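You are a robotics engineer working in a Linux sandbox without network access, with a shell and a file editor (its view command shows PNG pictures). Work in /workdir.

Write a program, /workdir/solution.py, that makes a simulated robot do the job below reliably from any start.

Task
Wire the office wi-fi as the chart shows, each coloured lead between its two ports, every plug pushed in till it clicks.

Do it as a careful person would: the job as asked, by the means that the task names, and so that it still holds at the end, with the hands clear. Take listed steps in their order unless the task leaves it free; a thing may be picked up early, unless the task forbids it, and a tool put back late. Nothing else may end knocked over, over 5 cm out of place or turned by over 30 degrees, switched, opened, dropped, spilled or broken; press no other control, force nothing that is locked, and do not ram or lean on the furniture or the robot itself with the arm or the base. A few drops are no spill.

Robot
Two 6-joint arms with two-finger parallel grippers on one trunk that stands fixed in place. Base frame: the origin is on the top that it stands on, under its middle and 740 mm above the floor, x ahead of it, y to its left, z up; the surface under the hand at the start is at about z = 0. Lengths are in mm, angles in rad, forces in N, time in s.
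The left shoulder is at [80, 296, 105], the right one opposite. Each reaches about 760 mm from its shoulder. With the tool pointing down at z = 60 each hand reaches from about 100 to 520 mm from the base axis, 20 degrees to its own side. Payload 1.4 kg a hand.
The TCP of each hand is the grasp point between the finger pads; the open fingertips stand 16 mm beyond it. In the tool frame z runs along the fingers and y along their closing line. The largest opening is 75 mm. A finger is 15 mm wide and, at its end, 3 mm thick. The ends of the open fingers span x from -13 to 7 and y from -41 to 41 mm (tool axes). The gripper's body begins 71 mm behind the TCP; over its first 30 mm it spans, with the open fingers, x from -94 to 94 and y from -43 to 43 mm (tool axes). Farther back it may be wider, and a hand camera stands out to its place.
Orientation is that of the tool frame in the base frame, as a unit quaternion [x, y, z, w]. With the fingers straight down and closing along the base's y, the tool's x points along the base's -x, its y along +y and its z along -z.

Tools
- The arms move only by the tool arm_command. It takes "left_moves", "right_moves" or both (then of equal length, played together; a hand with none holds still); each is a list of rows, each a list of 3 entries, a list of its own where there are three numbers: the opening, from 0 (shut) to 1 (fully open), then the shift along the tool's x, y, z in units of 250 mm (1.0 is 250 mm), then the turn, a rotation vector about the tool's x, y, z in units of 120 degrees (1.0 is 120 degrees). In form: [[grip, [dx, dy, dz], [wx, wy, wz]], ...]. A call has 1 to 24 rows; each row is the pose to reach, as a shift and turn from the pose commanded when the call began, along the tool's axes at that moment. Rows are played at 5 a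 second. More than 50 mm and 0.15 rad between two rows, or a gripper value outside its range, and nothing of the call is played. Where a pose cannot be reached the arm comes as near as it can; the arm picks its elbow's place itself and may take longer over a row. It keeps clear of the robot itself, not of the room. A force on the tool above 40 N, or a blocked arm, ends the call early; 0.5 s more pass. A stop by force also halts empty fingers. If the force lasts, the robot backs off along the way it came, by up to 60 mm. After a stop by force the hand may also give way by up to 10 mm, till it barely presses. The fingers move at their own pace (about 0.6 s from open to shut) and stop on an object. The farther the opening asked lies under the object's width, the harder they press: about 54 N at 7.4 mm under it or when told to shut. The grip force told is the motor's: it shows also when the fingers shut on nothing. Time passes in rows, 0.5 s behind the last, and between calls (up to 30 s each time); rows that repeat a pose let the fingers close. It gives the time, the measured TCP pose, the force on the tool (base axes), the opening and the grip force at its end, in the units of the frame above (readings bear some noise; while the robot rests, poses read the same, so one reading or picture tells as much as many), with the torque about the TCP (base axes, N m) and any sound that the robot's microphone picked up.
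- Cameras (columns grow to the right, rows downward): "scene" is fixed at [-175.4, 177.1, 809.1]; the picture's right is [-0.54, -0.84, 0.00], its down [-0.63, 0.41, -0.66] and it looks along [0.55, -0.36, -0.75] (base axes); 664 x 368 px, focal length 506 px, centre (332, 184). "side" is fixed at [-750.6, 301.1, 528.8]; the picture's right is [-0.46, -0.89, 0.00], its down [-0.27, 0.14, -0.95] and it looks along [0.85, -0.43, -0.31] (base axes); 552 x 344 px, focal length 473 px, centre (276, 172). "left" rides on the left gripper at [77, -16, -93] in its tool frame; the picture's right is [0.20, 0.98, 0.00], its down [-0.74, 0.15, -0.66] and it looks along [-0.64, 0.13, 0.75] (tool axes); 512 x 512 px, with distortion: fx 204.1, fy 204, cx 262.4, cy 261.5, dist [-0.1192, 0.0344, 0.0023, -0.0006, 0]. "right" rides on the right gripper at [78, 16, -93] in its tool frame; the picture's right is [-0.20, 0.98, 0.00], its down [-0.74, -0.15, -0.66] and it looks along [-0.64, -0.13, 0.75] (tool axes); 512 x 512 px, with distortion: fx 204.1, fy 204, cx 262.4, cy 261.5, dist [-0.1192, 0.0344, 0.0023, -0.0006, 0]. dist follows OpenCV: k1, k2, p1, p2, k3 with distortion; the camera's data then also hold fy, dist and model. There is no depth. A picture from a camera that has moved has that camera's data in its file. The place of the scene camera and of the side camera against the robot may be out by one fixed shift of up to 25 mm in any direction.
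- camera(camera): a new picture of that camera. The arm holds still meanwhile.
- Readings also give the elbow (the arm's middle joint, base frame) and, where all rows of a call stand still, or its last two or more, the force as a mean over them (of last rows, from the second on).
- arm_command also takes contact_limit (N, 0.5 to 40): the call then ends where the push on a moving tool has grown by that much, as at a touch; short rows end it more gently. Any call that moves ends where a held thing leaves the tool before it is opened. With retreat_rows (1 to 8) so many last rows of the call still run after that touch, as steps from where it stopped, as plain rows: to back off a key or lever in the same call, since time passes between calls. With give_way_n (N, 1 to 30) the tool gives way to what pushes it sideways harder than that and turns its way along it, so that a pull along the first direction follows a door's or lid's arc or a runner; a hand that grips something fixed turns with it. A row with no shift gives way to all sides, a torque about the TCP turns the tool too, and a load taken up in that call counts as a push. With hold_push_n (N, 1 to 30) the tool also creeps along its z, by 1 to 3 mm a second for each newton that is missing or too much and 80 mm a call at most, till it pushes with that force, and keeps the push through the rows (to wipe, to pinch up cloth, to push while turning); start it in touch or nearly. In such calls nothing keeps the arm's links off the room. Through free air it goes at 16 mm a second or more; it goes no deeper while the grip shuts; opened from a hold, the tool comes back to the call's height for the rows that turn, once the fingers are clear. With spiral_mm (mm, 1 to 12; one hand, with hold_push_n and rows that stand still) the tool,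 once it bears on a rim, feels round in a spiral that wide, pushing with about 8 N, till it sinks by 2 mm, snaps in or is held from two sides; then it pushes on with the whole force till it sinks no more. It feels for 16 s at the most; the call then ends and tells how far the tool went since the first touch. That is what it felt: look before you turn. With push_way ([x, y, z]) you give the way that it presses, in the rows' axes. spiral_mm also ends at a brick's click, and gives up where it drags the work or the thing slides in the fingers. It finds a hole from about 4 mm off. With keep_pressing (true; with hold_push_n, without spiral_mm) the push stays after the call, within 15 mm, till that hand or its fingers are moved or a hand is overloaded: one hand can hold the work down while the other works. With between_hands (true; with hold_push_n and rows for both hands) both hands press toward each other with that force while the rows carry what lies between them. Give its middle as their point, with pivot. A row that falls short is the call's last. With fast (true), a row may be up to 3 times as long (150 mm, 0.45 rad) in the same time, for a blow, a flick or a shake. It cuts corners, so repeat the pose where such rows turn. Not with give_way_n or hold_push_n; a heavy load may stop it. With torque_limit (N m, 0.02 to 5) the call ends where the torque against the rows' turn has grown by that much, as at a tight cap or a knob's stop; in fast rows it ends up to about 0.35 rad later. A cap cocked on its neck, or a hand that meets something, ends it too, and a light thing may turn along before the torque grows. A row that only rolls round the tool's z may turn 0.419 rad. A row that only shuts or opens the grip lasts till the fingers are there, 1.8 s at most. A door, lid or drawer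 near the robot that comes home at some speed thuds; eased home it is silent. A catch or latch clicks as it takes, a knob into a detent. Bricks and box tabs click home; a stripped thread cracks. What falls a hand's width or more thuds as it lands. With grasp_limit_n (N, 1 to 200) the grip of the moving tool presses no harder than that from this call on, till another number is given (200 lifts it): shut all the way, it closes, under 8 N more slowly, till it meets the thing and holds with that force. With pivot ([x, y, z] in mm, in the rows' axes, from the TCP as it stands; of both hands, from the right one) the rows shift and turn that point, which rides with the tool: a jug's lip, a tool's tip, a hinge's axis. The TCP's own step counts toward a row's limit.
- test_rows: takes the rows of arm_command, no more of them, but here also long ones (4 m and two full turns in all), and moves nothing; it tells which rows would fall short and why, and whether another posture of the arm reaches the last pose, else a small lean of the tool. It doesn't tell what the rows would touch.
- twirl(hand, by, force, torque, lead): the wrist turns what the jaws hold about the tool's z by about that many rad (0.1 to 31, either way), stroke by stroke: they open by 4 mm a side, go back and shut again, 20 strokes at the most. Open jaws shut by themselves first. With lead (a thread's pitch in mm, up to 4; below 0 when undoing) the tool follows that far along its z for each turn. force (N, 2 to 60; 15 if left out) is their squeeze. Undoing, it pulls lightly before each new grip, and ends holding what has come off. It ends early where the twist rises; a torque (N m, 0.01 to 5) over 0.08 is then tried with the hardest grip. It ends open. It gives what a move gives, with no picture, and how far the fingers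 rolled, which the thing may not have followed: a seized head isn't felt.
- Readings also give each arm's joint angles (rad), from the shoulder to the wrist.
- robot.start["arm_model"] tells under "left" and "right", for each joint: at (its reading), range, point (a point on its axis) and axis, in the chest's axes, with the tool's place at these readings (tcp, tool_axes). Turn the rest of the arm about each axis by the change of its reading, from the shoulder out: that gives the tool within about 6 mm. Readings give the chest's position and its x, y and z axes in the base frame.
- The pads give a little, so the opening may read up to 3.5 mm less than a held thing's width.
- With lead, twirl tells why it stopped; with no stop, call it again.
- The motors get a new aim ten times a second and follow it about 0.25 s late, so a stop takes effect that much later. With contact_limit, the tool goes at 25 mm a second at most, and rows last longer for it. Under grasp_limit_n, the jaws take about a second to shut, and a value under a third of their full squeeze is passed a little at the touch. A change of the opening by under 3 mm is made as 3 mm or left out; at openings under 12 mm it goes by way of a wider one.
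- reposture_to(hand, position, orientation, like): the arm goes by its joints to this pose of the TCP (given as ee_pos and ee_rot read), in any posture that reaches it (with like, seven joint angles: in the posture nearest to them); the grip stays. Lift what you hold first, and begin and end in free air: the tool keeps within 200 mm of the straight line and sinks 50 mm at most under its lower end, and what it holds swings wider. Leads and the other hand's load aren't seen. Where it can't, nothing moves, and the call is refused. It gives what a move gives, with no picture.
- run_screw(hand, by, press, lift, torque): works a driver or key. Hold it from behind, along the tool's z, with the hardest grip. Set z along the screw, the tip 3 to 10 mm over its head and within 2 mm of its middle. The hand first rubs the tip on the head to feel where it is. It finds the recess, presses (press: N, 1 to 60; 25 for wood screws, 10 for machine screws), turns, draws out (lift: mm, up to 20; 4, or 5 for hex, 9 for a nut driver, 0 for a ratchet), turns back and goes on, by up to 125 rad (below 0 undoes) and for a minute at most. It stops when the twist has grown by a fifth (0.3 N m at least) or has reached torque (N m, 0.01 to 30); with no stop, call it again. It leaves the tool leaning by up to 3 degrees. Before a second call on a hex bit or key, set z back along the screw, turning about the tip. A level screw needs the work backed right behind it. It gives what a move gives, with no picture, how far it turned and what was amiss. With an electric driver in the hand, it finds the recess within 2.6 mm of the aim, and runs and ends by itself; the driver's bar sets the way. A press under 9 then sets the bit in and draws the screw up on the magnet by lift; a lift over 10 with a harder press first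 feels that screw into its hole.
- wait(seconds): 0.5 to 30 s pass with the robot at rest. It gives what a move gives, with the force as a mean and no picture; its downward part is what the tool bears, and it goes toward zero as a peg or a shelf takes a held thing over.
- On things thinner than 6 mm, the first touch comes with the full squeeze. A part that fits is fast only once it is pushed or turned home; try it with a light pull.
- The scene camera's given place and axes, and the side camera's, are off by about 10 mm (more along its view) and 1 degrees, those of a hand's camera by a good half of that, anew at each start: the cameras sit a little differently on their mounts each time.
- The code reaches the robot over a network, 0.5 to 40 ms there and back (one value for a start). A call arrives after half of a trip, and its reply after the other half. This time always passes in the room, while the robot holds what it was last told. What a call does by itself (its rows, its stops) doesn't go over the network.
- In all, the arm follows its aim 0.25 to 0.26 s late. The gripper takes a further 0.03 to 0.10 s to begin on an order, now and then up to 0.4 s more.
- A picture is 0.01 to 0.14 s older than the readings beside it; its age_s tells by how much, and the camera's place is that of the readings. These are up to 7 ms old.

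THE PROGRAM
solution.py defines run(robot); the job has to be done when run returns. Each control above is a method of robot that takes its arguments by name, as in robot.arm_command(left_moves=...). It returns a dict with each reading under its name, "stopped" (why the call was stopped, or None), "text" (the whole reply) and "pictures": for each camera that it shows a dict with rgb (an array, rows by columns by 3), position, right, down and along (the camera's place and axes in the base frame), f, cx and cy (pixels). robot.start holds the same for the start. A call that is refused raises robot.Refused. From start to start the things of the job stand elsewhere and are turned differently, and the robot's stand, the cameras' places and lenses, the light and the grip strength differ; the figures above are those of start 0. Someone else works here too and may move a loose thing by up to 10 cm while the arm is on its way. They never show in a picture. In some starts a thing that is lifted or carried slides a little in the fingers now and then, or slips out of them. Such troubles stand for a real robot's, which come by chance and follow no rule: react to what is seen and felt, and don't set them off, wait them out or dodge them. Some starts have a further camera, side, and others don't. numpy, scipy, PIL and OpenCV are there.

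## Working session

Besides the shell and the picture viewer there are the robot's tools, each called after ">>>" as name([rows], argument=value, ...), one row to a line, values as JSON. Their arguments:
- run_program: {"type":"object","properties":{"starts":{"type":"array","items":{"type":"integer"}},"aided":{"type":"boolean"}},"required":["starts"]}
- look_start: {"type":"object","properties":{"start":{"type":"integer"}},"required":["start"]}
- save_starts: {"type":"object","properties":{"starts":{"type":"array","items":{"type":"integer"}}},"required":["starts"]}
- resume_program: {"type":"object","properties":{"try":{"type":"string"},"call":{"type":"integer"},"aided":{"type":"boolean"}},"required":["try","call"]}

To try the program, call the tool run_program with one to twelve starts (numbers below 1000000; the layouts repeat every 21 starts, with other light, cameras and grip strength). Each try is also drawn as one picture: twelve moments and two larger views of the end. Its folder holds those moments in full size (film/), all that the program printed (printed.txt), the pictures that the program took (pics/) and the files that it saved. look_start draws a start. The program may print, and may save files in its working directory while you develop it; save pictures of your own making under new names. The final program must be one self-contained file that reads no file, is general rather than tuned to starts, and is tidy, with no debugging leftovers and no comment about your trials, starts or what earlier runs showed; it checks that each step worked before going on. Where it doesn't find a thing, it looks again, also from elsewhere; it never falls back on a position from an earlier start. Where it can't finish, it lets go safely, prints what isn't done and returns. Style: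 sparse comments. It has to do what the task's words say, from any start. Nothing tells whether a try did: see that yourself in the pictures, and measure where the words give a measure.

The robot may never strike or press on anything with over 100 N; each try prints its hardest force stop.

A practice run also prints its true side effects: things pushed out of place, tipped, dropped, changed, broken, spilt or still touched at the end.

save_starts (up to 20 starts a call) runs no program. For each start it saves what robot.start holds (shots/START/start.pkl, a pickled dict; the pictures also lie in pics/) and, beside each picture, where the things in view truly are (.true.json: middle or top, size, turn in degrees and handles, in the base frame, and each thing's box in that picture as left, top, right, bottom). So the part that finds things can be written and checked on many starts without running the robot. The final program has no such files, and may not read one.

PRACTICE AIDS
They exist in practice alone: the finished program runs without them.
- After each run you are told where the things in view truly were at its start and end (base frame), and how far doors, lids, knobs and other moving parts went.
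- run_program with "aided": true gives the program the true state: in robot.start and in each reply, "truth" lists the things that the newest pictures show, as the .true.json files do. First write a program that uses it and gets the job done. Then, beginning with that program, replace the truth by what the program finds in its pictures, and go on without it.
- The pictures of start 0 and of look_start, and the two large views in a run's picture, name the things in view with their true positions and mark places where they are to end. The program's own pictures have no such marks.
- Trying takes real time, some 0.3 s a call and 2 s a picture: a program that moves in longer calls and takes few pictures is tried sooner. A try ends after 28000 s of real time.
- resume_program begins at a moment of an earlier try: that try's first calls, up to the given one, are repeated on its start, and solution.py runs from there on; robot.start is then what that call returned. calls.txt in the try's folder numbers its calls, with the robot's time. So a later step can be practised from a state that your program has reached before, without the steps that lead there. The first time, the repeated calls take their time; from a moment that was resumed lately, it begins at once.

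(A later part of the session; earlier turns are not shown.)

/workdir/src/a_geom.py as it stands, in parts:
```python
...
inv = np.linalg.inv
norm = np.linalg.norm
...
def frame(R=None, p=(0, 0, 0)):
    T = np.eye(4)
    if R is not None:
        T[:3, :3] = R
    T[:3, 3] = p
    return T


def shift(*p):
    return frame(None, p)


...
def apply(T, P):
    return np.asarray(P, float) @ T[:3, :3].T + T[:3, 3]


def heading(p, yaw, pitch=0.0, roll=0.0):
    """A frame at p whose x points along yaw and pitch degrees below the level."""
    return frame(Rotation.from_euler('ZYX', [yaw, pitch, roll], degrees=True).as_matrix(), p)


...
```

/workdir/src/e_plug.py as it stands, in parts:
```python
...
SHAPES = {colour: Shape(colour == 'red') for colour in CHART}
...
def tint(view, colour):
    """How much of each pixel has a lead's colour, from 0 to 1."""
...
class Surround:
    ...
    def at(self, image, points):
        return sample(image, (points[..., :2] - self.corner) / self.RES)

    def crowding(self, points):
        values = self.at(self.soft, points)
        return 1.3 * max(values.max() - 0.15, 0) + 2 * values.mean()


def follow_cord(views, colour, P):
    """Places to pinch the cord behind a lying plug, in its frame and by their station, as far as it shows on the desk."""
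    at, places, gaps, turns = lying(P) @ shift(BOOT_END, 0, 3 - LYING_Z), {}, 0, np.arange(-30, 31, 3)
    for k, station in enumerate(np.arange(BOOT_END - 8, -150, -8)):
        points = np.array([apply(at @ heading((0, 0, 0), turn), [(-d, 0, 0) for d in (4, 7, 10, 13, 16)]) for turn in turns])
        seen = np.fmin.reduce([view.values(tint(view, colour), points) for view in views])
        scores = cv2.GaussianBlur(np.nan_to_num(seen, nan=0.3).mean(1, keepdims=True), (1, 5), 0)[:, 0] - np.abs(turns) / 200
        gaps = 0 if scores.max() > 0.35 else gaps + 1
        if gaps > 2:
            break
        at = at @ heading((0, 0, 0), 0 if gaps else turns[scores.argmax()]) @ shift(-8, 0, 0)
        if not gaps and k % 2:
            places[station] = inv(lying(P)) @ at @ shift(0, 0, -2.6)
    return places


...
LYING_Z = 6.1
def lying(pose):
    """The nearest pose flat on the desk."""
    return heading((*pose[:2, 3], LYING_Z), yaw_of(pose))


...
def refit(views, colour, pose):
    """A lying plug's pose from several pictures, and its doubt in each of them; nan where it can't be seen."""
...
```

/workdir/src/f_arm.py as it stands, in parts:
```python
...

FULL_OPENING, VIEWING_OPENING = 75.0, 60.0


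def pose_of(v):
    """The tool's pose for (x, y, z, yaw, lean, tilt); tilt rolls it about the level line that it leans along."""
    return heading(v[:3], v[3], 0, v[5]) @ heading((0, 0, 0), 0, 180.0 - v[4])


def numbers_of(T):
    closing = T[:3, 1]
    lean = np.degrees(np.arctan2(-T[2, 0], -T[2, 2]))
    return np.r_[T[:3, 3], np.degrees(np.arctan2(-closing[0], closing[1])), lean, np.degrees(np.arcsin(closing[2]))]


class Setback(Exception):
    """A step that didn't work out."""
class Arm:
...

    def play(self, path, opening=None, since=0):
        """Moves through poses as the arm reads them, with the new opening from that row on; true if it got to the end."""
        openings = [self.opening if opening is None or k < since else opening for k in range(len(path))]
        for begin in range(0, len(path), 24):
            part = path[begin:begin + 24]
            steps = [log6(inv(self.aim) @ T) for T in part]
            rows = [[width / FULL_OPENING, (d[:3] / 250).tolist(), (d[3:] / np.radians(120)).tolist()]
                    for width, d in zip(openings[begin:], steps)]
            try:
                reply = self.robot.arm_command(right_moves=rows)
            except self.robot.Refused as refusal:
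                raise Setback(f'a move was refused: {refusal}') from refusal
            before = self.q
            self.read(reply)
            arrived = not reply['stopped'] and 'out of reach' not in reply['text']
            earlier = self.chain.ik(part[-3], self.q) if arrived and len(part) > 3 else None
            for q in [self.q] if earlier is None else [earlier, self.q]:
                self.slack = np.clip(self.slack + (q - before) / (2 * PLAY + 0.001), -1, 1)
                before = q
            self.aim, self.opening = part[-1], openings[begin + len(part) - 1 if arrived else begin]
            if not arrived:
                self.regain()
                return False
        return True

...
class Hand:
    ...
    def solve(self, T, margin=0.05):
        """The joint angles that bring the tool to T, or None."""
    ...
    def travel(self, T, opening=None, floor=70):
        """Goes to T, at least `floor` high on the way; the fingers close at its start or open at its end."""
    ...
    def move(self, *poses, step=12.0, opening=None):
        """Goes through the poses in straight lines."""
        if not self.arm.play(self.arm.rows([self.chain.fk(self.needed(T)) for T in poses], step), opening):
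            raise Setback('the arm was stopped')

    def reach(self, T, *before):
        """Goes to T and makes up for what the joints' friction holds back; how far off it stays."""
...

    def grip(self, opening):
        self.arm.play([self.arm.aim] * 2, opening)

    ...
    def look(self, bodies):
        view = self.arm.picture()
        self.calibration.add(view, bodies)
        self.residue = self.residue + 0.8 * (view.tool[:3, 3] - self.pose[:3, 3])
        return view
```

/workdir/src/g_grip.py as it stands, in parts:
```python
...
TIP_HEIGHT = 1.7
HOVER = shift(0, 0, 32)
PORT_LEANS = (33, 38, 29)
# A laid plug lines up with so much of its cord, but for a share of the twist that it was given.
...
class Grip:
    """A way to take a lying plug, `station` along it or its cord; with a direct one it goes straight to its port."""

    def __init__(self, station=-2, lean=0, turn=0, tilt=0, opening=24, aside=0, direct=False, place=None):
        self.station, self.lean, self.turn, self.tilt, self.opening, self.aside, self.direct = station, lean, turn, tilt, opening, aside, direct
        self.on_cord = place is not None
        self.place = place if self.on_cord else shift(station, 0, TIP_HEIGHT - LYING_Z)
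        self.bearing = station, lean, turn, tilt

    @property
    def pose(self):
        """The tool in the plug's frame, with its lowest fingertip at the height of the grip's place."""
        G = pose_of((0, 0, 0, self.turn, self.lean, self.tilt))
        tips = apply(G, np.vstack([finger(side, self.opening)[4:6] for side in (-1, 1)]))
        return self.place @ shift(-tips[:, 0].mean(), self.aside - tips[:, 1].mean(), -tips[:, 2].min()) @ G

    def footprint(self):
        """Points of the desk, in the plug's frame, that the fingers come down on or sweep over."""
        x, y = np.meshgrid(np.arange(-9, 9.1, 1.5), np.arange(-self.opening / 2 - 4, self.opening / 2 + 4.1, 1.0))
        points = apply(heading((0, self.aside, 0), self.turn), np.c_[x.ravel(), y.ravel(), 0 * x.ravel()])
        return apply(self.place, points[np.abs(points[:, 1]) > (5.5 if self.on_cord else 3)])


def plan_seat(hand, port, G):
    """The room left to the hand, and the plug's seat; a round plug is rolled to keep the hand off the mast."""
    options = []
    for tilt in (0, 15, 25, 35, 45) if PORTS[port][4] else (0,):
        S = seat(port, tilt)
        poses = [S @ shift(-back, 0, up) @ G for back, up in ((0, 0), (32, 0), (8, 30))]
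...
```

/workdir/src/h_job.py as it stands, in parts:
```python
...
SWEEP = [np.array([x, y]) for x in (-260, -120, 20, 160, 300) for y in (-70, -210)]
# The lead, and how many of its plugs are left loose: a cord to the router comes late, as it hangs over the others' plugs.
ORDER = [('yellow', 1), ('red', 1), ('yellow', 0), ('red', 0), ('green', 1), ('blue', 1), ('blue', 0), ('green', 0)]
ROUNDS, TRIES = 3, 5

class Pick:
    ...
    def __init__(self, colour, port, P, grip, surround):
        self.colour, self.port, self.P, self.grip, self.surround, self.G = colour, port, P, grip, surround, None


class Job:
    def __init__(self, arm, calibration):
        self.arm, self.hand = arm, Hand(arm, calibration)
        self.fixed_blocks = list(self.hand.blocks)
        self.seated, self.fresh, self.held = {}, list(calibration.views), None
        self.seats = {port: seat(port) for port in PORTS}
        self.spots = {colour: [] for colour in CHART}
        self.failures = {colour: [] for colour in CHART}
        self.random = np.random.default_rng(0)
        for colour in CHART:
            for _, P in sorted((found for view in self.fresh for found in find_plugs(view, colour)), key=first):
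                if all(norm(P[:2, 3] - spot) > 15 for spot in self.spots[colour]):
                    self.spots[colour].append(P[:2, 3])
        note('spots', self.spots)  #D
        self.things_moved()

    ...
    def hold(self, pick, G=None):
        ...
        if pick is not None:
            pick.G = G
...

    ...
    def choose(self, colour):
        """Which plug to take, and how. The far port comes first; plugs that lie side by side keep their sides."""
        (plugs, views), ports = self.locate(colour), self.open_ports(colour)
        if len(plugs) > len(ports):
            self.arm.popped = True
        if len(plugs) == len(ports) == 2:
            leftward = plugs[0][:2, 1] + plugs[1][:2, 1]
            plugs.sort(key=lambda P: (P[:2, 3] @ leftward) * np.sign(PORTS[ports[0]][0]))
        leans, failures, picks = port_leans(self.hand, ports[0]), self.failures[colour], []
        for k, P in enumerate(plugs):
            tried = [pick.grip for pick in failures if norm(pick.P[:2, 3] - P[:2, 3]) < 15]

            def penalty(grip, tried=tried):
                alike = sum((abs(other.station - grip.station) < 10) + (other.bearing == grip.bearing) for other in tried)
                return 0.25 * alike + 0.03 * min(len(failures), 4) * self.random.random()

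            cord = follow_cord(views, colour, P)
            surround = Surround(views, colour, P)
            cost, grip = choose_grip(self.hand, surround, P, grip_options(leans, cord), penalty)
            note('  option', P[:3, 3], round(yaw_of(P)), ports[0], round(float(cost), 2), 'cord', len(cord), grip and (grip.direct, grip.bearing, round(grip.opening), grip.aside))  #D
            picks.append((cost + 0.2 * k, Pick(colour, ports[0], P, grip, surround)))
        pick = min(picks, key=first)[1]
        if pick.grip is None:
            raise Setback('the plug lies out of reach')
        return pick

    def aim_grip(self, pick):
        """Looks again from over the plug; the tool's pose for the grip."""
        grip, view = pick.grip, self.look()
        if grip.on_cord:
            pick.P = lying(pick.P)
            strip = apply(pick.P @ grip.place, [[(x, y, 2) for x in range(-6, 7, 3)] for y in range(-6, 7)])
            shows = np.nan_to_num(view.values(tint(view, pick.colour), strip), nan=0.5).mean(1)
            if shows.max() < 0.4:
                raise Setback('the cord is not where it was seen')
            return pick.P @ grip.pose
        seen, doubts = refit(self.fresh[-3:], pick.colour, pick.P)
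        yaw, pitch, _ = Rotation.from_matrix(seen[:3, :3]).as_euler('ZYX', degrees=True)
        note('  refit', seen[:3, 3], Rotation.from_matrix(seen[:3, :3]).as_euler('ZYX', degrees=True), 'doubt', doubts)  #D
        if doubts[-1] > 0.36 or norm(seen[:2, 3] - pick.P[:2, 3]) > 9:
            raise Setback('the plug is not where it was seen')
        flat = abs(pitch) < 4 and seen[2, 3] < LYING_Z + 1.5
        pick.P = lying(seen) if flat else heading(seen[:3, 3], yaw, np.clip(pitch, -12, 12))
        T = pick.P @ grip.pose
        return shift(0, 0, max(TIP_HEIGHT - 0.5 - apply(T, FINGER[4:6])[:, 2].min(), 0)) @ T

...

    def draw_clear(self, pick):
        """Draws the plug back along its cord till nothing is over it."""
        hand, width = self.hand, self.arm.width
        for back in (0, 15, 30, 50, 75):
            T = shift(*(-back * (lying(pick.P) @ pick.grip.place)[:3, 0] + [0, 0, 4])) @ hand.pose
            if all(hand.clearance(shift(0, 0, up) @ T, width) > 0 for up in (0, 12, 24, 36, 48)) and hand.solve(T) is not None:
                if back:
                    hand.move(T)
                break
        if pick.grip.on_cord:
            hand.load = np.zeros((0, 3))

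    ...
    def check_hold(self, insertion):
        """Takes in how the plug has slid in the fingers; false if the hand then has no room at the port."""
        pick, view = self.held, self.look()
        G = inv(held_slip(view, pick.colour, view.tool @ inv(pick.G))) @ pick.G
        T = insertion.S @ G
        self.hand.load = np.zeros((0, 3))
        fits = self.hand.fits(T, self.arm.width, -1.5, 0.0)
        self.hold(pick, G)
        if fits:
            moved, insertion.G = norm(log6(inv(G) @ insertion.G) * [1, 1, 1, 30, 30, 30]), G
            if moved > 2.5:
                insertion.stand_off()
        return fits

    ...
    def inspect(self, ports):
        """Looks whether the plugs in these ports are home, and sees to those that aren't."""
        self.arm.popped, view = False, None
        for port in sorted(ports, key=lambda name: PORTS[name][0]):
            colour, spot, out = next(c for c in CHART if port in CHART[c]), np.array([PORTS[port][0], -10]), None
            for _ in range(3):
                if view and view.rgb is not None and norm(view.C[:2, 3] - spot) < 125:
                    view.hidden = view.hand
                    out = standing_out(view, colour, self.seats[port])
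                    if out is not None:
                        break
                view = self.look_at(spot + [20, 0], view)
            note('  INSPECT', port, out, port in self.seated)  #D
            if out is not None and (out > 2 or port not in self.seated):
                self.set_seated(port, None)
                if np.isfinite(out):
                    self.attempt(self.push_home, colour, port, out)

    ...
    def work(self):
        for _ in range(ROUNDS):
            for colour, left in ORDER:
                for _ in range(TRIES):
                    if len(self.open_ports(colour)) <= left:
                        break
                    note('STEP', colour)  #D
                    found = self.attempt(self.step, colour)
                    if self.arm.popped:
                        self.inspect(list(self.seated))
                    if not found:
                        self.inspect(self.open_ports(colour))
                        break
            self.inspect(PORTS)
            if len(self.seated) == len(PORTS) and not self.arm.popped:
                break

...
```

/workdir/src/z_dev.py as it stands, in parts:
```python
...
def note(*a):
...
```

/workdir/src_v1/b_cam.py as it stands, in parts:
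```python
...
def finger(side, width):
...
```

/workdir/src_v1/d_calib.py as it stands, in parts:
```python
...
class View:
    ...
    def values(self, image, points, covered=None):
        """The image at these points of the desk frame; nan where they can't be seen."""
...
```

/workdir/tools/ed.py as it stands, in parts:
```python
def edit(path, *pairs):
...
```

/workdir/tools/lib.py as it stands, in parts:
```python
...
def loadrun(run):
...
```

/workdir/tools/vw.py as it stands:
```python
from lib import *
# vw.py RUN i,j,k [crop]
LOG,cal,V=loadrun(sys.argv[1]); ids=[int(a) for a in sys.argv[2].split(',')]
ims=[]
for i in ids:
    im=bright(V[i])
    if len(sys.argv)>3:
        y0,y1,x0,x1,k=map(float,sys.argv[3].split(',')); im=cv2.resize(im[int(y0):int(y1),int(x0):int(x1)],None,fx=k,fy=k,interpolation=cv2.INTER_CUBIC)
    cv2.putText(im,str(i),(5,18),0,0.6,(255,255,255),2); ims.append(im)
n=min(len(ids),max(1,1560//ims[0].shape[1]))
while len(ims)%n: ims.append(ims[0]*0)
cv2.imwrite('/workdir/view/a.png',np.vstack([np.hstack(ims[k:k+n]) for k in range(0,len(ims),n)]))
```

```bash
cd /workdir; cp -r src src_v2; cd tools; cat > e1.py <<'E'
from ed import edit
edit('e_plug.py',
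 "places[station] = inv(lying(P)) @ at @ shift(0, 0, -2.6)", "places[station] = inv(lying(P)) @ at")
edit('f_arm.py',
 "def play(self, path, opening=None, since=0):", "def play(self, path, opening=None, since=0, **settings):",
 "self.robot.arm_command(right_moves=rows)", "self.robot.arm_command(right_moves=rows, **settings)",
 """    def grip(self, opening):
        self.arm.play([self.arm.aim] * 2, opening)""",
 """    def grip(self, opening, squeeze=FULL_SQUEEZE):
        self.arm.play([self.arm.aim] * 2, opening, grasp_limit_n=squeeze)""",
 "FULL_OPENING, VIEWING_OPENING = 75.0, 60.0", "FULL_OPENING, VIEWING_OPENING = 75.0, 60.0\nFULL_SQUEEZE, LIGHT_SQUEEZE = 200, 2")
edit('g_grip.py',
 "self.place = place if self.on_cord else shift(station, 0, TIP_HEIGHT - LYING_Z)", "self.place = place if self.on_cord else shift(station, 0, 0)",
 ('    @property\n    def pose(self):', '    def footprint'),
 '''    @property
    def pose(self):
        """The tool in the plug's frame, with its lowest fingertip just over the desk."""
        G, depth = pose_of((0, 0, 0, self.turn, self.lean, self.tilt)), 2.6 if self.on_cord else LYING_Z - TIP_HEIGHT
        tips = apply(G, np.vstack([finger(side, self.opening)[4:6] for side in (-1, 1)]))
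        return self.place @ shift(-tips[:, 0].mean(), self.aside - tips[:, 1].mean(), -tips[:, 2].min() - depth) @ G

    def rolled(self, tilt):
        return Grip(self.station, self.lean, self.turn, tilt, 22 + abs(self.turn) / 2.2, 0, self.direct)

    def held(self, P, T):
        """The tool in the frame of a plug that lay at P, once the pads have turned it square and drawn it to their middle."""
        A = P @ self.place
        y = T[:3, 1] * np.sign(T[:3, 1] @ A[:3, 1])
        z = np.cross(A[:3, 0], y) / norm(np.cross(A[:3, 0], y))
        point = np.r_[A[:2, 3], max(A[2, 3], (not self.on_cord) * (LYING_Z + 4.5 * abs(y[2])))]
        return self.place @ inv(frame(np.c_[np.cross(y, z), y, z], point + y * (y @ (T[:3, 3] - point)))) @ T

''')
edit('h_job.py',
 ("# The lead, and how many", "ROUNDS, TRIES"),
 """# The lead, and how many of its plugs are left loose.
ORDER = [('yellow', 1), ('yellow', 0), ('red', 1), ('red', 0), ('green', 1), ('blue', 1), ('blue', 0), ('green', 0)]
""",
 "self.colour, self.port, self.P, self.grip, self.surround, self.G = colour, port, P, grip, surround, None",
 """self.colour, self.port, self.P, self.grip, self.surround, self.G = colour, port, P, grip, surround, None

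    @property
    def crowded(self):
        return self.grip.on_cord or self.surround.crowding(apply(lying(self.P), self.grip.footprint())) > 0.3""",
 "self.seated, self.fresh, self.held = {}, list(calibration.views), None", "self.seated, self.fresh, self.held, self.surplus = {}, list(calibration.views), None, False",
 """        if len(plugs) > len(ports):
            self.arm.popped = True
""", """        self.surplus = len(plugs) > len(ports)
""",
 ("    def aim_grip(self, pick):", "    def draw_clear"),
 '''    def look_again(self, pick):
        """Checks and refines the plug's place from just over it."""
        grip, view = pick.grip, self.look()
        if grip.on_cord:
            pick.P = lying(pick.P)
            strip = apply(pick.P @ grip.place, [[(x, y, 0) for x in range(-6, 7, 3)] for y in range(-6, 7)])
            if np.nan_to_num(view.values(tint(view, pick.colour), strip), nan=0.5).mean(1).max() < 0.4:
                raise Setback('the cord is not where it was seen')
            return
        seen, doubts = refit(self.fresh[-3:], pick.colour, pick.P)
        yaw, pitch, _ = Rotation.from_matrix(seen[:3, :3]).as_euler('ZYX', degrees=True)
        note('  refit', seen[:3, 3], Rotation.from_matrix(seen[:3, :3]).as_euler('ZYX', degrees=True), 'doubt', doubts)  #D
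        if doubts[-1] > 0.36 or norm(seen[:2, 3] - pick.P[:2, 3]) > 9:
            raise Setback('the plug is not where it was seen')
        flat = abs(pitch) < 4 and seen[2, 3] < LYING_Z + 1.5
        pick.P = lying(seen) if flat else heading(seen[:3, 3], yaw, np.clip(pitch, -12, 12))

    def shut_on(self, pick, T):
        """Lowers the fingers to T and shuts them; by how much they stay wider than on the plug alone."""
        if self.hand.reach(T, shift(0, 0, 18) @ T) > 7:
            raise Setback('the fingers met something on their way down')
        self.hand.grip(0)
        note('  gripped', numbers_of(pick.grip.held(pick.P, self.hand.pose)), 'asked', numbers_of(pick.grip.pose), 'width', self.arm.width)  #D
        if self.arm.width < 1.0:
            raise Setback('the fingers shut on nothing')
        spare = self.arm.width + 1.2 - (3.3 if pick.grip.on_cord else 2 * SHAPES[pick.colour].half_width)
        if spare > 1.5 and pick.crowded:
            raise Setback('something else is between the fingers')
        return spare

    def take(self, pick):
        """Takes hold of the plug; true if it sits in the fingers as a port needs it."""
        hand = self.hand
        hand.travel(HOVER @ lying(pick.P) @ pick.grip.pose, pick.grip.opening, 55)
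        self.look_again(pick)
        if not hand.fits(pick.grip.at(pick.P), pick.grip.opening, 0, 0.0):
            raise Setback('no room for the hand at the plug')
        spare = self.shut_on(pick, pick.grip.at(pick.P))
        for grip in map(pick.grip.rolled, ROLLS):
            T = grip.at(lying(pick.P))
            if grip.direct and abs(spare) > 0.9 and hand.fits(T, grip.opening, 2) and hand.fits(HOVER @ T, grip.opening, 2, 0.03):
                hand.grip(grip.opening)
                hand.move(shift(0, 0, 18) @ hand.pose)
                pick.grip = grip
                spare = self.shut_on(pick, T)
        self.hold(pick, pick.grip.held(pick.P, hand.pose))
        self.look()  #D
        square = pick.grip.direct and abs(spare) < 0.9
        if pick.crowded and not square:
            hand.grip(0, LIGHT_SQUEEZE)
        return square

''',
 "ROUNDS, TRIES = 3, 5", "# A twisted cord keeps its plug rolled on the desk; the fingers then try these tilts.\nROLLS = (28, -28, 48, -48)\nROUNDS, TRIES = 3, 5",
 """        T = insertion.S @ G
        self.hand.load = np.zeros((0, 3))
        fits = self.hand.fits(T, self.arm.width, -1.5, 0.0)
""", """        fits = numbers_of(G)[4] > LEAST_LEAN and self.hand.solve(insertion.S @ G, 0.0) is not None
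""",
 "self.arm.popped, view = False, None", "self.arm.popped, self.surplus, view = False, False, None",
 "if self.arm.popped:\n                        self.inspect", "if self.arm.popped or self.surplus:\n                        self.inspect",
)
edit('g_grip.py',
 "PORT_LEANS = (33, 38, 29)", "PORT_LEANS, LEAST_LEAN = (33, 38, 29), 21",
 "    def rolled(self, tilt):", '''    def at(self, P):
        T = P @ self.pose
        tips = apply(T, np.vstack([finger(side, self.opening)[4:6] for side in (-1, 1)]))
        return shift(0, 0, max((not self.on_cord) * (TIP_HEIGHT - 0.5) - tips[:, 2].min(), 0)) @ T

    def rolled(self, tilt):''')
E
python e1.py; cd ..; tools/build.sh z_dev.py; cd tools; cat > t1.py <<'E'
from lib import *
for turn,lean,tilt in ((0,33,0),(16,33,10),(180,20,-10),(0,33,28),(0,33,-48)):
    g=Grip(-2,lean,turn,tilt,22,0,True); P=heading((10,-100,LYING_Z),40)
    G=g.held(P,g.at(P)); tips=apply(G,finger(1,14)[4:6])
    print(turn,lean,tilt,numbers_of(g.pose),numbers_of(G),tips[:,2])
E
python t1.py
```

```text
built 1858
0 33 0 [-11.63   0.    12.43  -0.    33.     0.  ] [-11.63   0.    12.43   0.    33.     0.  ] [-4.4   2.19]
16 33 10 [-10.61  -4.91  14.09  16.    33.    10.  ] [-10.94  -0.    13.97  -0.    30.15   0.  ] [-3.06  3.  ]
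180 20 -10 [  4.34  -2.67  14.63 180.    20.   -10.  ] [  4.34   0.    14.1  180.    20.     0.  ] [-3.28  0.77]
0 33 28 [-11.63  -6.36  15.63  -0.    33.    28.  ] [-11.63   0.    14.92   0.    33.     0.  ] [-1.92  4.67]
0 33 -48 [-11.63  10.06  15.04  -0.    33.   -48.  ] [-11.63   0.    15.3   -0.    33.     0.  ] [-1.53  5.06]
```

>>> run_program(starts=[0,1,3,4,6,7], aided=true)

```text
start 0: the program ran to its end; ended at 475 s after 301 calls; force stops 0; side effects: none; picture: runs/014_start0/film.png
truly, at the start (base frame, mm): red lead middle [160.0, -60.0, 4.0]; red plug middle [162.0, -197.0, 6.0], turned -173.0 degrees; red plug middle [200.0, -191.0, 6.0], turned -170.0 degrees; yellow lead middle [118.0, -87.0, 5.0]; yellow plug middle [241.0, -104.0, 7.0], turned -91.0 degrees; yellow plug middle [228.0, -77.0, 6.0], turned -104.0 degrees; blue lead middle [488.0, -296.0, 3.0]; blue plug middle [394.0, -252.0, 6.0], turned 80.0 degrees; blue plug middle [400.0, -214.0, 6.0], turned 80.0 degrees; green lead middle [337.0, -316.0, 3.0]; green plug middle [279.0, -189.0, 6.0], turned 17.0 degrees; green plug middle [315.0, -178.0, 6.0], turned 17.0 degrees; wiring chart middle [519.0, 33.0, 163.0], turned -42.0 degrees
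truly, at the end (base frame, mm): red lead middle [152.0, -30.0, 27.0]; red plug middle [298.0, -87.0, 38.0], turned 120.0 degrees; red plug middle [132.0, 81.0, 38.0], turned -41.0 degrees; yellow lead middle [215.0, -56.0, 37.0]; yellow plug middle [338.0, -124.0, 38.0], turned -48.0 degrees; yellow plug middle [218.0, -2.0, 38.0], turned -44.0 degrees; blue lead middle [409.0, -241.0, 23.0]; blue plug middle [500.0, -284.0, 38.0], turned -47.0 degrees; blue plug middle [378.0, -162.0, 38.0], turned -45.0 degrees; green lead middle [419.0, -374.0, 19.0]; green plug middle [416.0, -200.0, 38.0], turned -45.0 degrees; green plug middle [592.0, -377.0, 38.0], turned -45.0 degrees; wiring chart middle [519.0, 33.0, 163.0], turned -42.0 degrees
All four leads are plugged in.

start 1: the program ran to its end; ended at 403 s after 234 calls; force stops 0; side effects: none; picture: runs/014_start1/film.png
truly, at the start (base frame, mm): red lead middle [149.0, -175.0, 3.0]; red plug middle [254.0, -262.0, 6.0], turned -122.0 degrees; red plug middle [274.0, -230.0, 6.0], turned -122.0 degrees; yellow lead middle [142.0, -18.0, 3.0]; yellow plug middle [225.0, -104.0, 6.0], turned -127.0 degrees; yellow plug middle [248.0, -74.0, 6.0], turned -127.0 degrees; blue lead middle [484.0, -303.0, 3.0]; blue plug middle [386.0, -242.0, 6.0], turned 57.0 degrees; blue plug middle [407.0, -210.0, 6.0], turned 57.0 degrees; green lead middle [397.0, -445.0, 3.0]; green plug middle [312.0, -334.0, 6.0], turned 29.0 degrees; green plug middle [346.0, -316.0, 6.0], turned 29.0 degrees; wiring chart middle [532.0, 14.0, 163.0], turned -44.0 degrees
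truly, at the end (base frame, mm): red lead middle [130.0, -87.0, 18.0]; red plug middle [300.0, -88.0, 38.0], turned -45.0 degrees; red plug middle [131.0, 82.0, 39.0], turned -46.0 degrees; yellow lead middle [199.0, -138.0, 20.0]; yellow plug middle [339.0, -124.0, 38.0], turned -48.0 degrees; yellow plug middle [217.0, -2.0, 38.0], turned -45.0 degrees; blue lead middle [373.0, -293.0, 21.0]; blue plug middle [500.0, -284.0, 38.0], turned -45.0 degrees; blue plug middle [378.0, -163.0, 38.0], turned -43.0 degrees; green lead middle [419.0, -374.0, 19.0]; green plug middle [416.0, -200.0, 38.0], turned -45.0 degrees; green plug middle [592.0, -376.0, 38.0], turned -45.0 degrees; wiring chart middle [532.0, 14.0, 163.0], turned -44.0 degrees
Setback: the arm was stopped on its way.
All four leads are plugged in.

start 3: the program ran to its end; ended at 350 s after 212 calls; force stops 0; side effects: none; picture: runs/014_start3/film.png
truly, at the start (base frame, mm): red lead middle [191.0, -141.0, 4.0]; red plug middle [219.0, -277.0, 6.0], turned -164.0 degrees; red plug middle [245.0, -263.0, 6.0], turned -163.0 degrees; yellow lead middle [208.0, -54.0, 5.0]; yellow plug middle [281.0, -140.0, 6.0], turned -128.0 degrees; yellow plug middle [302.0, -131.0, 6.0], turned -138.0 degrees; blue lead middle [471.0, -288.0, 3.0]; blue plug middle [380.0, -217.0, 6.0], turned 51.0 degrees; blue plug middle [404.0, -187.0, 6.0], turned 51.0 degrees; green lead middle [445.0, -407.0, 3.0]; green plug middle [323.0, -342.0, 6.0], turned 54.0 degrees; green plug middle [345.0, -311.0, 6.0], turned 54.0 degrees; wiring chart middle [541.0, 17.0, 163.0], turned -45.0 degrees
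truly, at the end (base frame, mm): red lead middle [167.0, -69.0, 29.0]; red plug middle [132.0, 81.0, 38.0], turned 137.0 degrees; red plug middle [300.0, -88.0, 38.0], turned -45.0 degrees; yellow lead middle [200.0, -125.0, 25.0]; yellow plug middle [217.0, -2.0, 38.0], turned -45.0 degrees; yellow plug middle [339.0, -124.0, 38.0], turned -46.0 degrees; blue lead middle [373.0, -291.0, 21.0]; blue plug middle [500.0, -285.0, 38.0], turned -45.0 degrees; blue plug middle [378.0, -162.0, 38.0], turned -45.0 degrees; green lead middle [419.0, -374.0, 20.0]; green plug middle [416.0, -200.0, 38.0], turned -45.0 degrees; green plug middle [592.0, -376.0, 38.0], turned -45.0 degrees; wiring chart middle [541.0, 17.0, 163.0], turned -45.0 degrees
All four leads are plugged in.

start 4: the program ran to its end; ended at 359 s after 214 calls; force stops 0; side effects: none; picture: runs/014_start4/film.png
truly, at the start (base frame, mm): red lead middle [173.0, -73.0, 4.0]; red plug middle [186.0, -211.0, 7.0], turned -168.0 degrees; red plug middle [215.0, -201.0, 7.0], turned -172.0 degrees; yellow lead middle [153.0, -132.0, 5.0]; yellow plug middle [269.0, -168.0, 6.0], turned -99.0 degrees; yellow plug middle [269.0, -130.0, 7.0], turned -101.0 degrees; blue lead middle [469.0, -287.0, 4.0]; blue plug middle [369.0, -224.0, 6.0], turned 54.0 degrees; blue plug middle [392.0, -194.0, 6.0], turned 54.0 degrees; green lead middle [441.0, -352.0, 3.0]; green plug middle [322.0, -281.0, 6.0], turned 51.0 degrees; green plug middle [346.0, -251.0, 6.0], turned 51.0 degrees; wiring chart middle [498.0, 46.0, 163.0], turned -47.0 degrees
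truly, at the end (base frame, mm): red lead middle [176.0, -48.0, 30.0]; red plug middle [300.0, -88.0, 39.0], turned 135.0 degrees; yellow lead middle [194.0, -131.0, 18.0]; yellow plug middle [339.0, -124.0, 38.0], turned -47.0 degrees; yellow plug middle [217.0, -2.0, 38.0], turned -46.0 degrees; blue lead middle [373.0, -291.0, 21.0]; blue plug middle [500.0, -285.0, 38.0], turned -45.0 degrees; blue plug middle [378.0, -162.0, 38.0], turned -45.0 degrees; green lead middle [419.0, -374.0, 19.0]; green plug middle [416.0, -200.0, 38.0], turned -45.0 degrees; green plug middle [592.0, -377.0, 38.0], turned -45.0 degrees; wiring chart middle [498.0, 46.0, 163.0], turned -47.0 degrees
All four leads are plugged in.

start 6: the program ran to its end; ended at 542 s after 286 calls; force stops 0; side effects: none; picture: runs/014_start6/film.png
truly, at the start (base frame, mm): red lead middle [189.0, -141.0, 3.0]; red plug middle [211.0, -277.0, 6.0], turned -162.0 degrees; red plug middle [247.0, -265.0, 6.0], turned -160.0 degrees; yellow lead middle [232.0, -120.0, 5.0]; yellow plug middle [297.0, -220.0, 6.0], turned -139.0 degrees; yellow plug middle [318.0, -201.0, 6.0], turned -142.0 degrees; blue lead middle [455.0, -346.0, 4.0]; blue plug middle [379.0, -254.0, 6.0], turned 32.0 degrees; blue plug middle [411.0, -235.0, 6.0], turned 29.0 degrees; green lead middle [496.0, -414.0, 3.0]; green plug middle [361.0, -378.0, 6.0], turned 66.0 degrees; green plug middle [377.0, -346.0, 7.0], turned 69.0 degrees; wiring chart middle [541.0, 17.0, 163.0], turned -45.0 degrees
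truly, at the end (base frame, mm): red lead middle [130.0, -88.0, 19.0]; red plug middle [300.0, -88.0, 38.0], turned -45.0 degrees; red plug middle [131.0, 82.0, 38.0], turned -44.0 degrees; yellow lead middle [196.0, -134.0, 20.0]; yellow plug middle [339.0, -124.0, 38.0], turned -48.0 degrees; yellow plug middle [218.0, -2.0, 38.0], turned -45.0 degrees; blue lead middle [364.0, -301.0, 20.0]; blue plug middle [378.0, -162.0, 38.0], turned -45.0 degrees; blue plug middle [500.0, -285.0, 38.0], turned -45.0 degrees; green lead middle [472.0, -308.0, 37.0]; green plug middle [416.0, -200.0, 38.0], turned -45.0 degrees; green plug middle [592.0, -377.0, 38.0], turned -45.0 degrees; wiring chart middle [541.0, 17.0, 163.0], turned -45.0 degrees
Setback: the plug did not go home.
All four leads are plugged in.

start 7: the program ran to its end; ended at 627 s after 395 calls; force stops 0; side effects: none; picture: runs/014_start7/film.png
truly, at the start (base frame, mm): red lead middle [141.0, -60.0, 3.0]; red plug middle [144.0, -197.0, 6.0], turned -171.0 degrees; red plug middle [182.0, -191.0, 6.0], turned -171.0 degrees; yellow lead middle [162.0, -152.0, 7.0]; yellow plug middle [273.0, -189.0, 6.0], turned -100.0 degrees; yellow plug middle [280.0, -152.0, 6.0], turned -100.0 degrees; blue lead middle [457.0, -365.0, 3.0]; blue plug middle [391.0, -265.0, 6.0], turned 24.0 degrees; blue plug middle [426.0, -250.0, 6.0], turned 24.0 degrees; green lead middle [335.0, -432.0, 3.0]; green plug middle [257.0, -317.0, 6.0], turned 26.0 degrees; green plug middle [291.0, -301.0, 6.0], turned 26.0 degrees; wiring chart middle [541.0, 17.0, 163.0], turned -45.0 degrees
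truly, at the end (base frame, mm): red lead middle [139.0, -81.0, 29.0]; red plug middle [300.0, -88.0, 39.0], turned -138.0 degrees; red plug middle [131.0, 81.0, 38.0], turned -45.0 degrees; yellow lead middle [206.0, -143.0, 25.0]; yellow plug middle [339.0, -125.0, 38.0], turned -45.0 degrees; yellow plug middle [217.0, -2.0, 38.0], turned -44.0 degrees; blue lead middle [363.0, -300.0, 20.0]; blue plug middle [378.0, -162.0, 38.0], turned -45.0 degrees; blue plug middle [500.0, -284.0, 38.0], turned -45.0 degrees; green lead middle [419.0, -374.0, 20.0]; green plug middle [416.0, -201.0, 38.0], turned -45.0 degrees; green plug middle [592.0, -377.0, 38.0], turned -45.0 degrees; wiring chart middle [541.0, 17.0, 163.0], turned -45.0 degrees
Setback: the plug did not go home.
Setback: no room for the hand at the plug.
Setback: no room for the hand at the plug.
All four leads are plugged in.
```

```bash
cd /workdir; python tools/sm.py '014*'
```

```text
014_start0 475s | Y0 OK | Y11 OK | R17 w2 lay | R21 OK | R27 lay | R32 OK | G41 p t1 OK | B47 lay | B51 lay | B56 lay | B60 lay | B64 t3 OK | B71 t1 OK | G78 OK
014_start1 403s | Y0 OK | Y11 OK | R17 !arm was stopped on its way! | R21 OK | R27 OK | G33 OK | B39 lay | B43 t1 OK | B49 t1 OK | G55 lay | G59 t5 OK
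014_start3 350s | Y0 OK | Y11 OK | R18 OK | R25 OK | G32 lay | G36 p OK | B42 OK | B48 OK | G55 lay | G60 OK [router 12 V IN 2 True] [router WAN 2 True] [router LAN 2 2 True]
014_start4 359s | Y0 OK | Y11 OK | R17 OK | R24 lay | R28 OK | G34 lay | G38 OK | B44 OK | B50 t2 OK | G58 t1 OK [router WAN 2 True]
014_start6 542s | Y0 p p t1 OK | Y11 OK | R18 t1 OK | R24 OK | G30 lay | G34 t9 OK | B43 t1 OK | B49 OK | G55 !plug did not go home! lay | G69 w17 t3 OK
014_start7 627s | Y0 OK | Y11 OK | R17 w7 lay | R21 OK | R27 w3 lay | R34 OK | G40 OK | B46 t7 OK | B54 t2 OK | G61 lay | G65 t2 OK [router WAN 3 True] p p p p p p POP !plug did not go home! | Y79 !no room for hand at plug! | Y88 !no room for hand at plug! | Y91 lay | Y95 lay | Y99 lay [router WAN inf False] | Y109 OK
```

View /workdir/runs/014_start0/film.png

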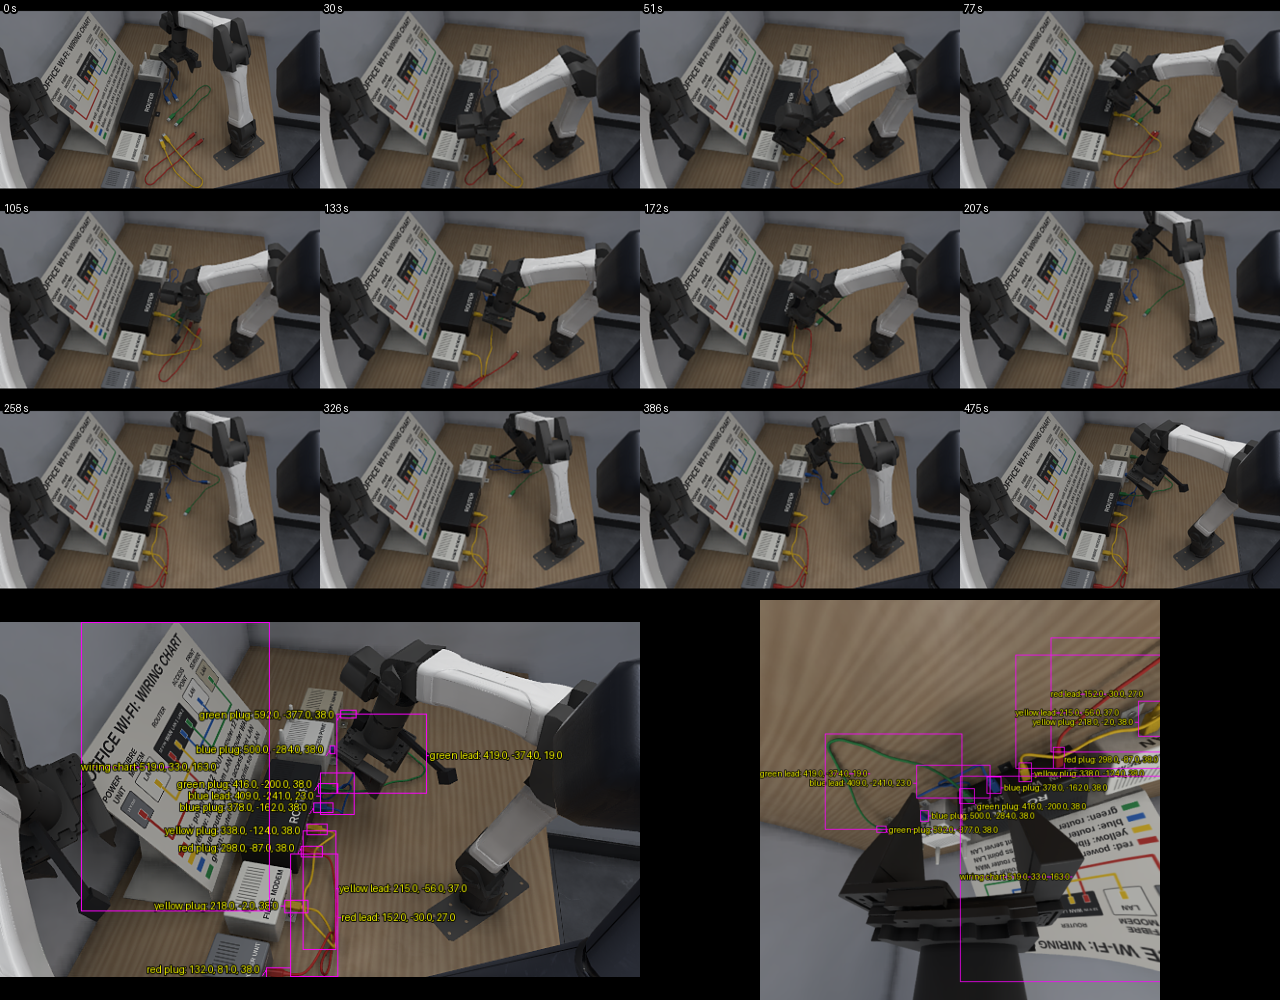

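```bash
cd /workdir/tools; grep -E "view|INSPECT|standing" ../runs/014_start0/notes.txt | tail -24 | cut -c1-120; python vw.py 014_start0 17,21,27,32,84,85
```

```text
[284]     view 87 marks 5 tool [ 80.91 -26.83  49.73  90.05  33.71   0.64] res [ 0.59 -0.37 -0.34]
[288]     view 88 marks 5 tool [-245.29  -21.5    94.14   77.03   32.     -0.12] res [-0.02  0.14  0.22]
[288]   standing out red -1 0.08
[288]   INSPECT power unit 12 V OUT -1 True
[290]     view 89 marks 5 tool [-126.65  -24.08   95.02   74.07   31.74    0.03] res [-0.33  0.17  0.16]
[290]   standing out yellow -1 0.05
[290]   INSPECT fibre modem LAN -1 True
[292]     view 90 marks 6 tool [ -8.41 -31.11  92.54  68.61  31.86   0.05] res [-0.28  0.23  0.06]
[292]   standing out red -1 0.15
[292]   INSPECT router 12 V IN -1 True
[294]     view 91 marks 7 tool [ 62.2   -3.36 118.89  89.08  20.23  -0.44] res [-0.31  0.21 -0.01]
[294]   standing out yellow 1 0.1
[294]   INSPECT router WAN 1 True
[294]   standing out blue -1 0.04
[294]   INSPECT router LAN 1 -1 True
[294]   standing out green 0 0.07
[294]   INSPECT router LAN 2 0 True
[296]     view 92 marks 2 tool [279.14 -39.04  95.5   45.72  20.28   0.04] res [-0.17  0.33  0.06]
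[296]   standing out blue 0 0.01
[296]   INSPECT access point LAN 0 True
[298]     view 93 marks 1 tool [379.86 -69.47  74.84  65.63  32.09  -0.21] res [ 0.12 -0.14 -0.18]
[300]     view 94 marks 1 tool [387.4  -53.75  72.07  20.62  31.81  -0.07] res [ 0.1  -0.13 -0.09]
[300]   standing out green 1 0.02
[300]   INSPECT print server LAN 1 True
```

View /workdir/view/a.png

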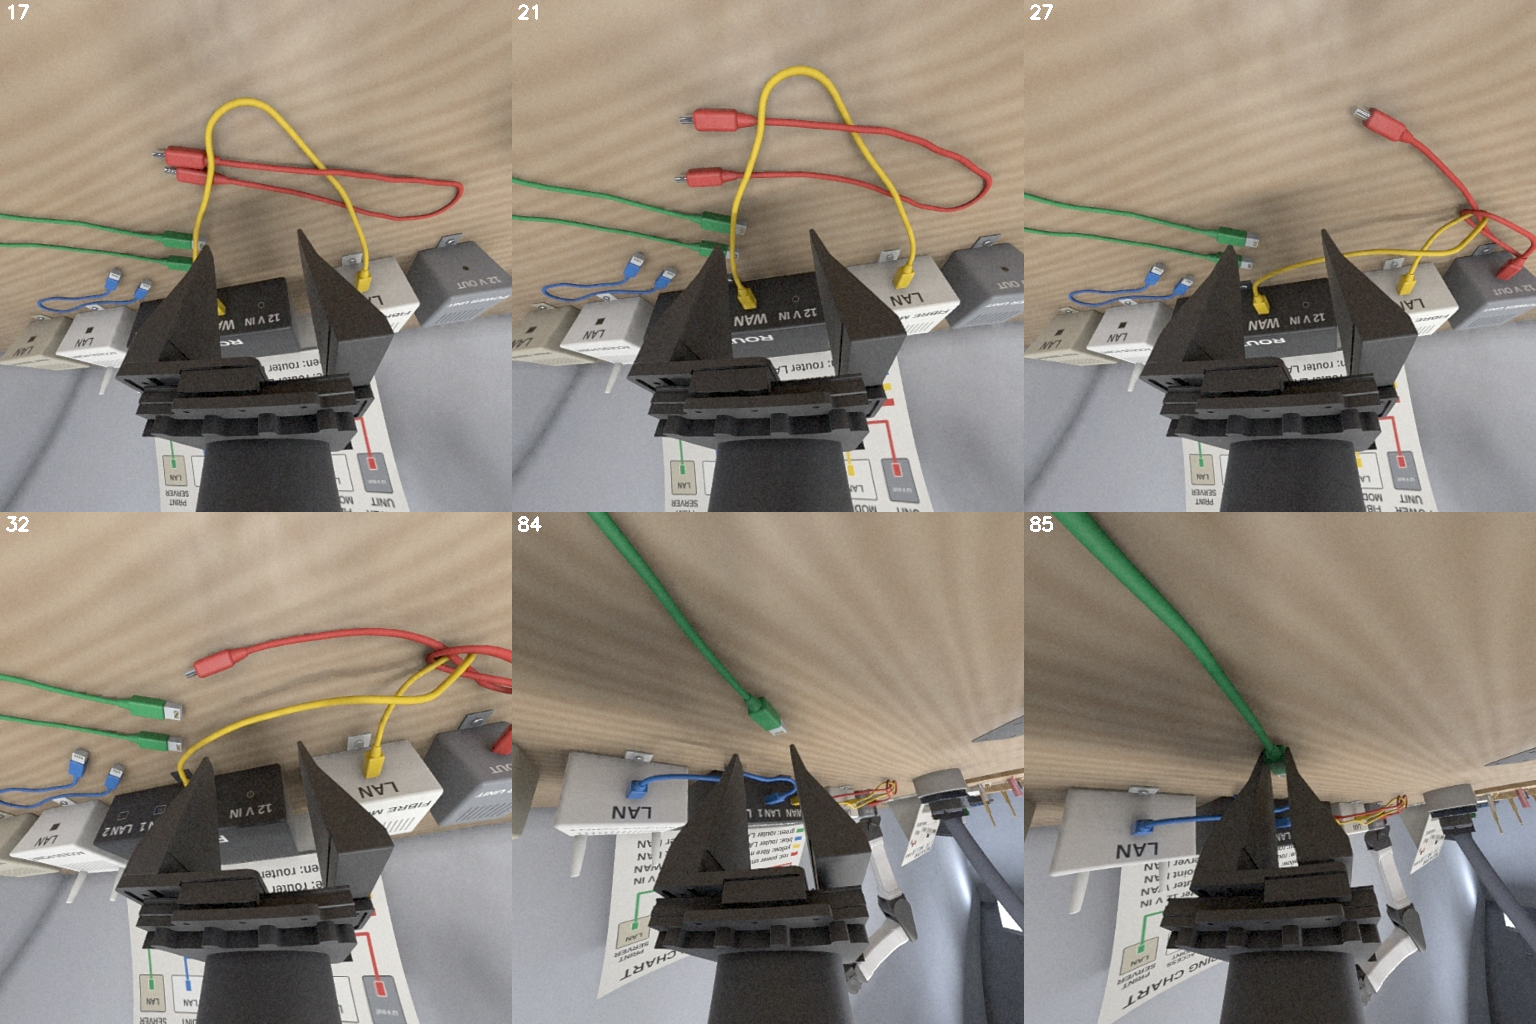

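```bash
cd /workdir/tools; python vw.py 014_start0 88,89,90,91,92,94 0,340,0,512,1; for s in 0 3 4 7; do python - <<E
from lib import *
LOG,cal,V=loadrun('014_start$s')
seen={}
for d in V.vs[-12:]:
    for t in d['truth']:
        if 'plug' in t['name']:
            p=apply(d['base'],t['centre']); seen[int(round(p[0]/10))]=(t['name'][:3],np.round(p,1),t['yaw'],t['tilt'],t.get('size'))
print($s,[(v[0],v[1].tolist(),v[2],v[3]) for k,v in sorted(seen.items())][:5])
E
done
```

```text
0 [('red', [-316.0, -11.5, 37.6], -41.0, 90), ('yel', [-196.6, -10.2, 40.3], -44.0, 90), ('red', [-79.9, -14.5, 42.9], 120.0, 90), ('yel', [-25.5, -12.7, 44.2], -48.0, 90), ('yel', [-24.8, -12.9, 45.0], -48.0, 90)]
3 [('red', [-302.3, -5.1, 32.1], 137.0, 90), ('yel', [-183.5, -5.1, 33.6], -45.0, 90), ('red', [-64.0, -8.7, 35.1], -45.0, 89), ('yel', [-11.0, -7.2, 35.8], -46.0, 90), ('blu', [43.5, -7.2, 36.6], -45.0, 90)]
4 [('red', [-312.8, -7.9, 37.6], -44.0, 88), ('yel', [-194.0, -6.3, 38.5], -46.0, 91), ('red', [-74.6, -8.3, 41.3], 135.0, 88), ('yel', [-21.5, -6.1, 41.2], -47.0, 91), ('blu', [32.9, -5.3, 42.1], -45.0, 90)]
7 [('red', [-310.8, -7.4, 39.2], -45.0, 89), ('yel', [-191.3, -5.4, 40.9], -44.0, 90), ('red', [-71.8, -7.7, 43.6], -138.0, 88), ('yel', [-18.1, -6.3, 43.4], -45.0, 89), ('yel', [-1.4, -64.4, 11.7], -41.0, 94)]
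```

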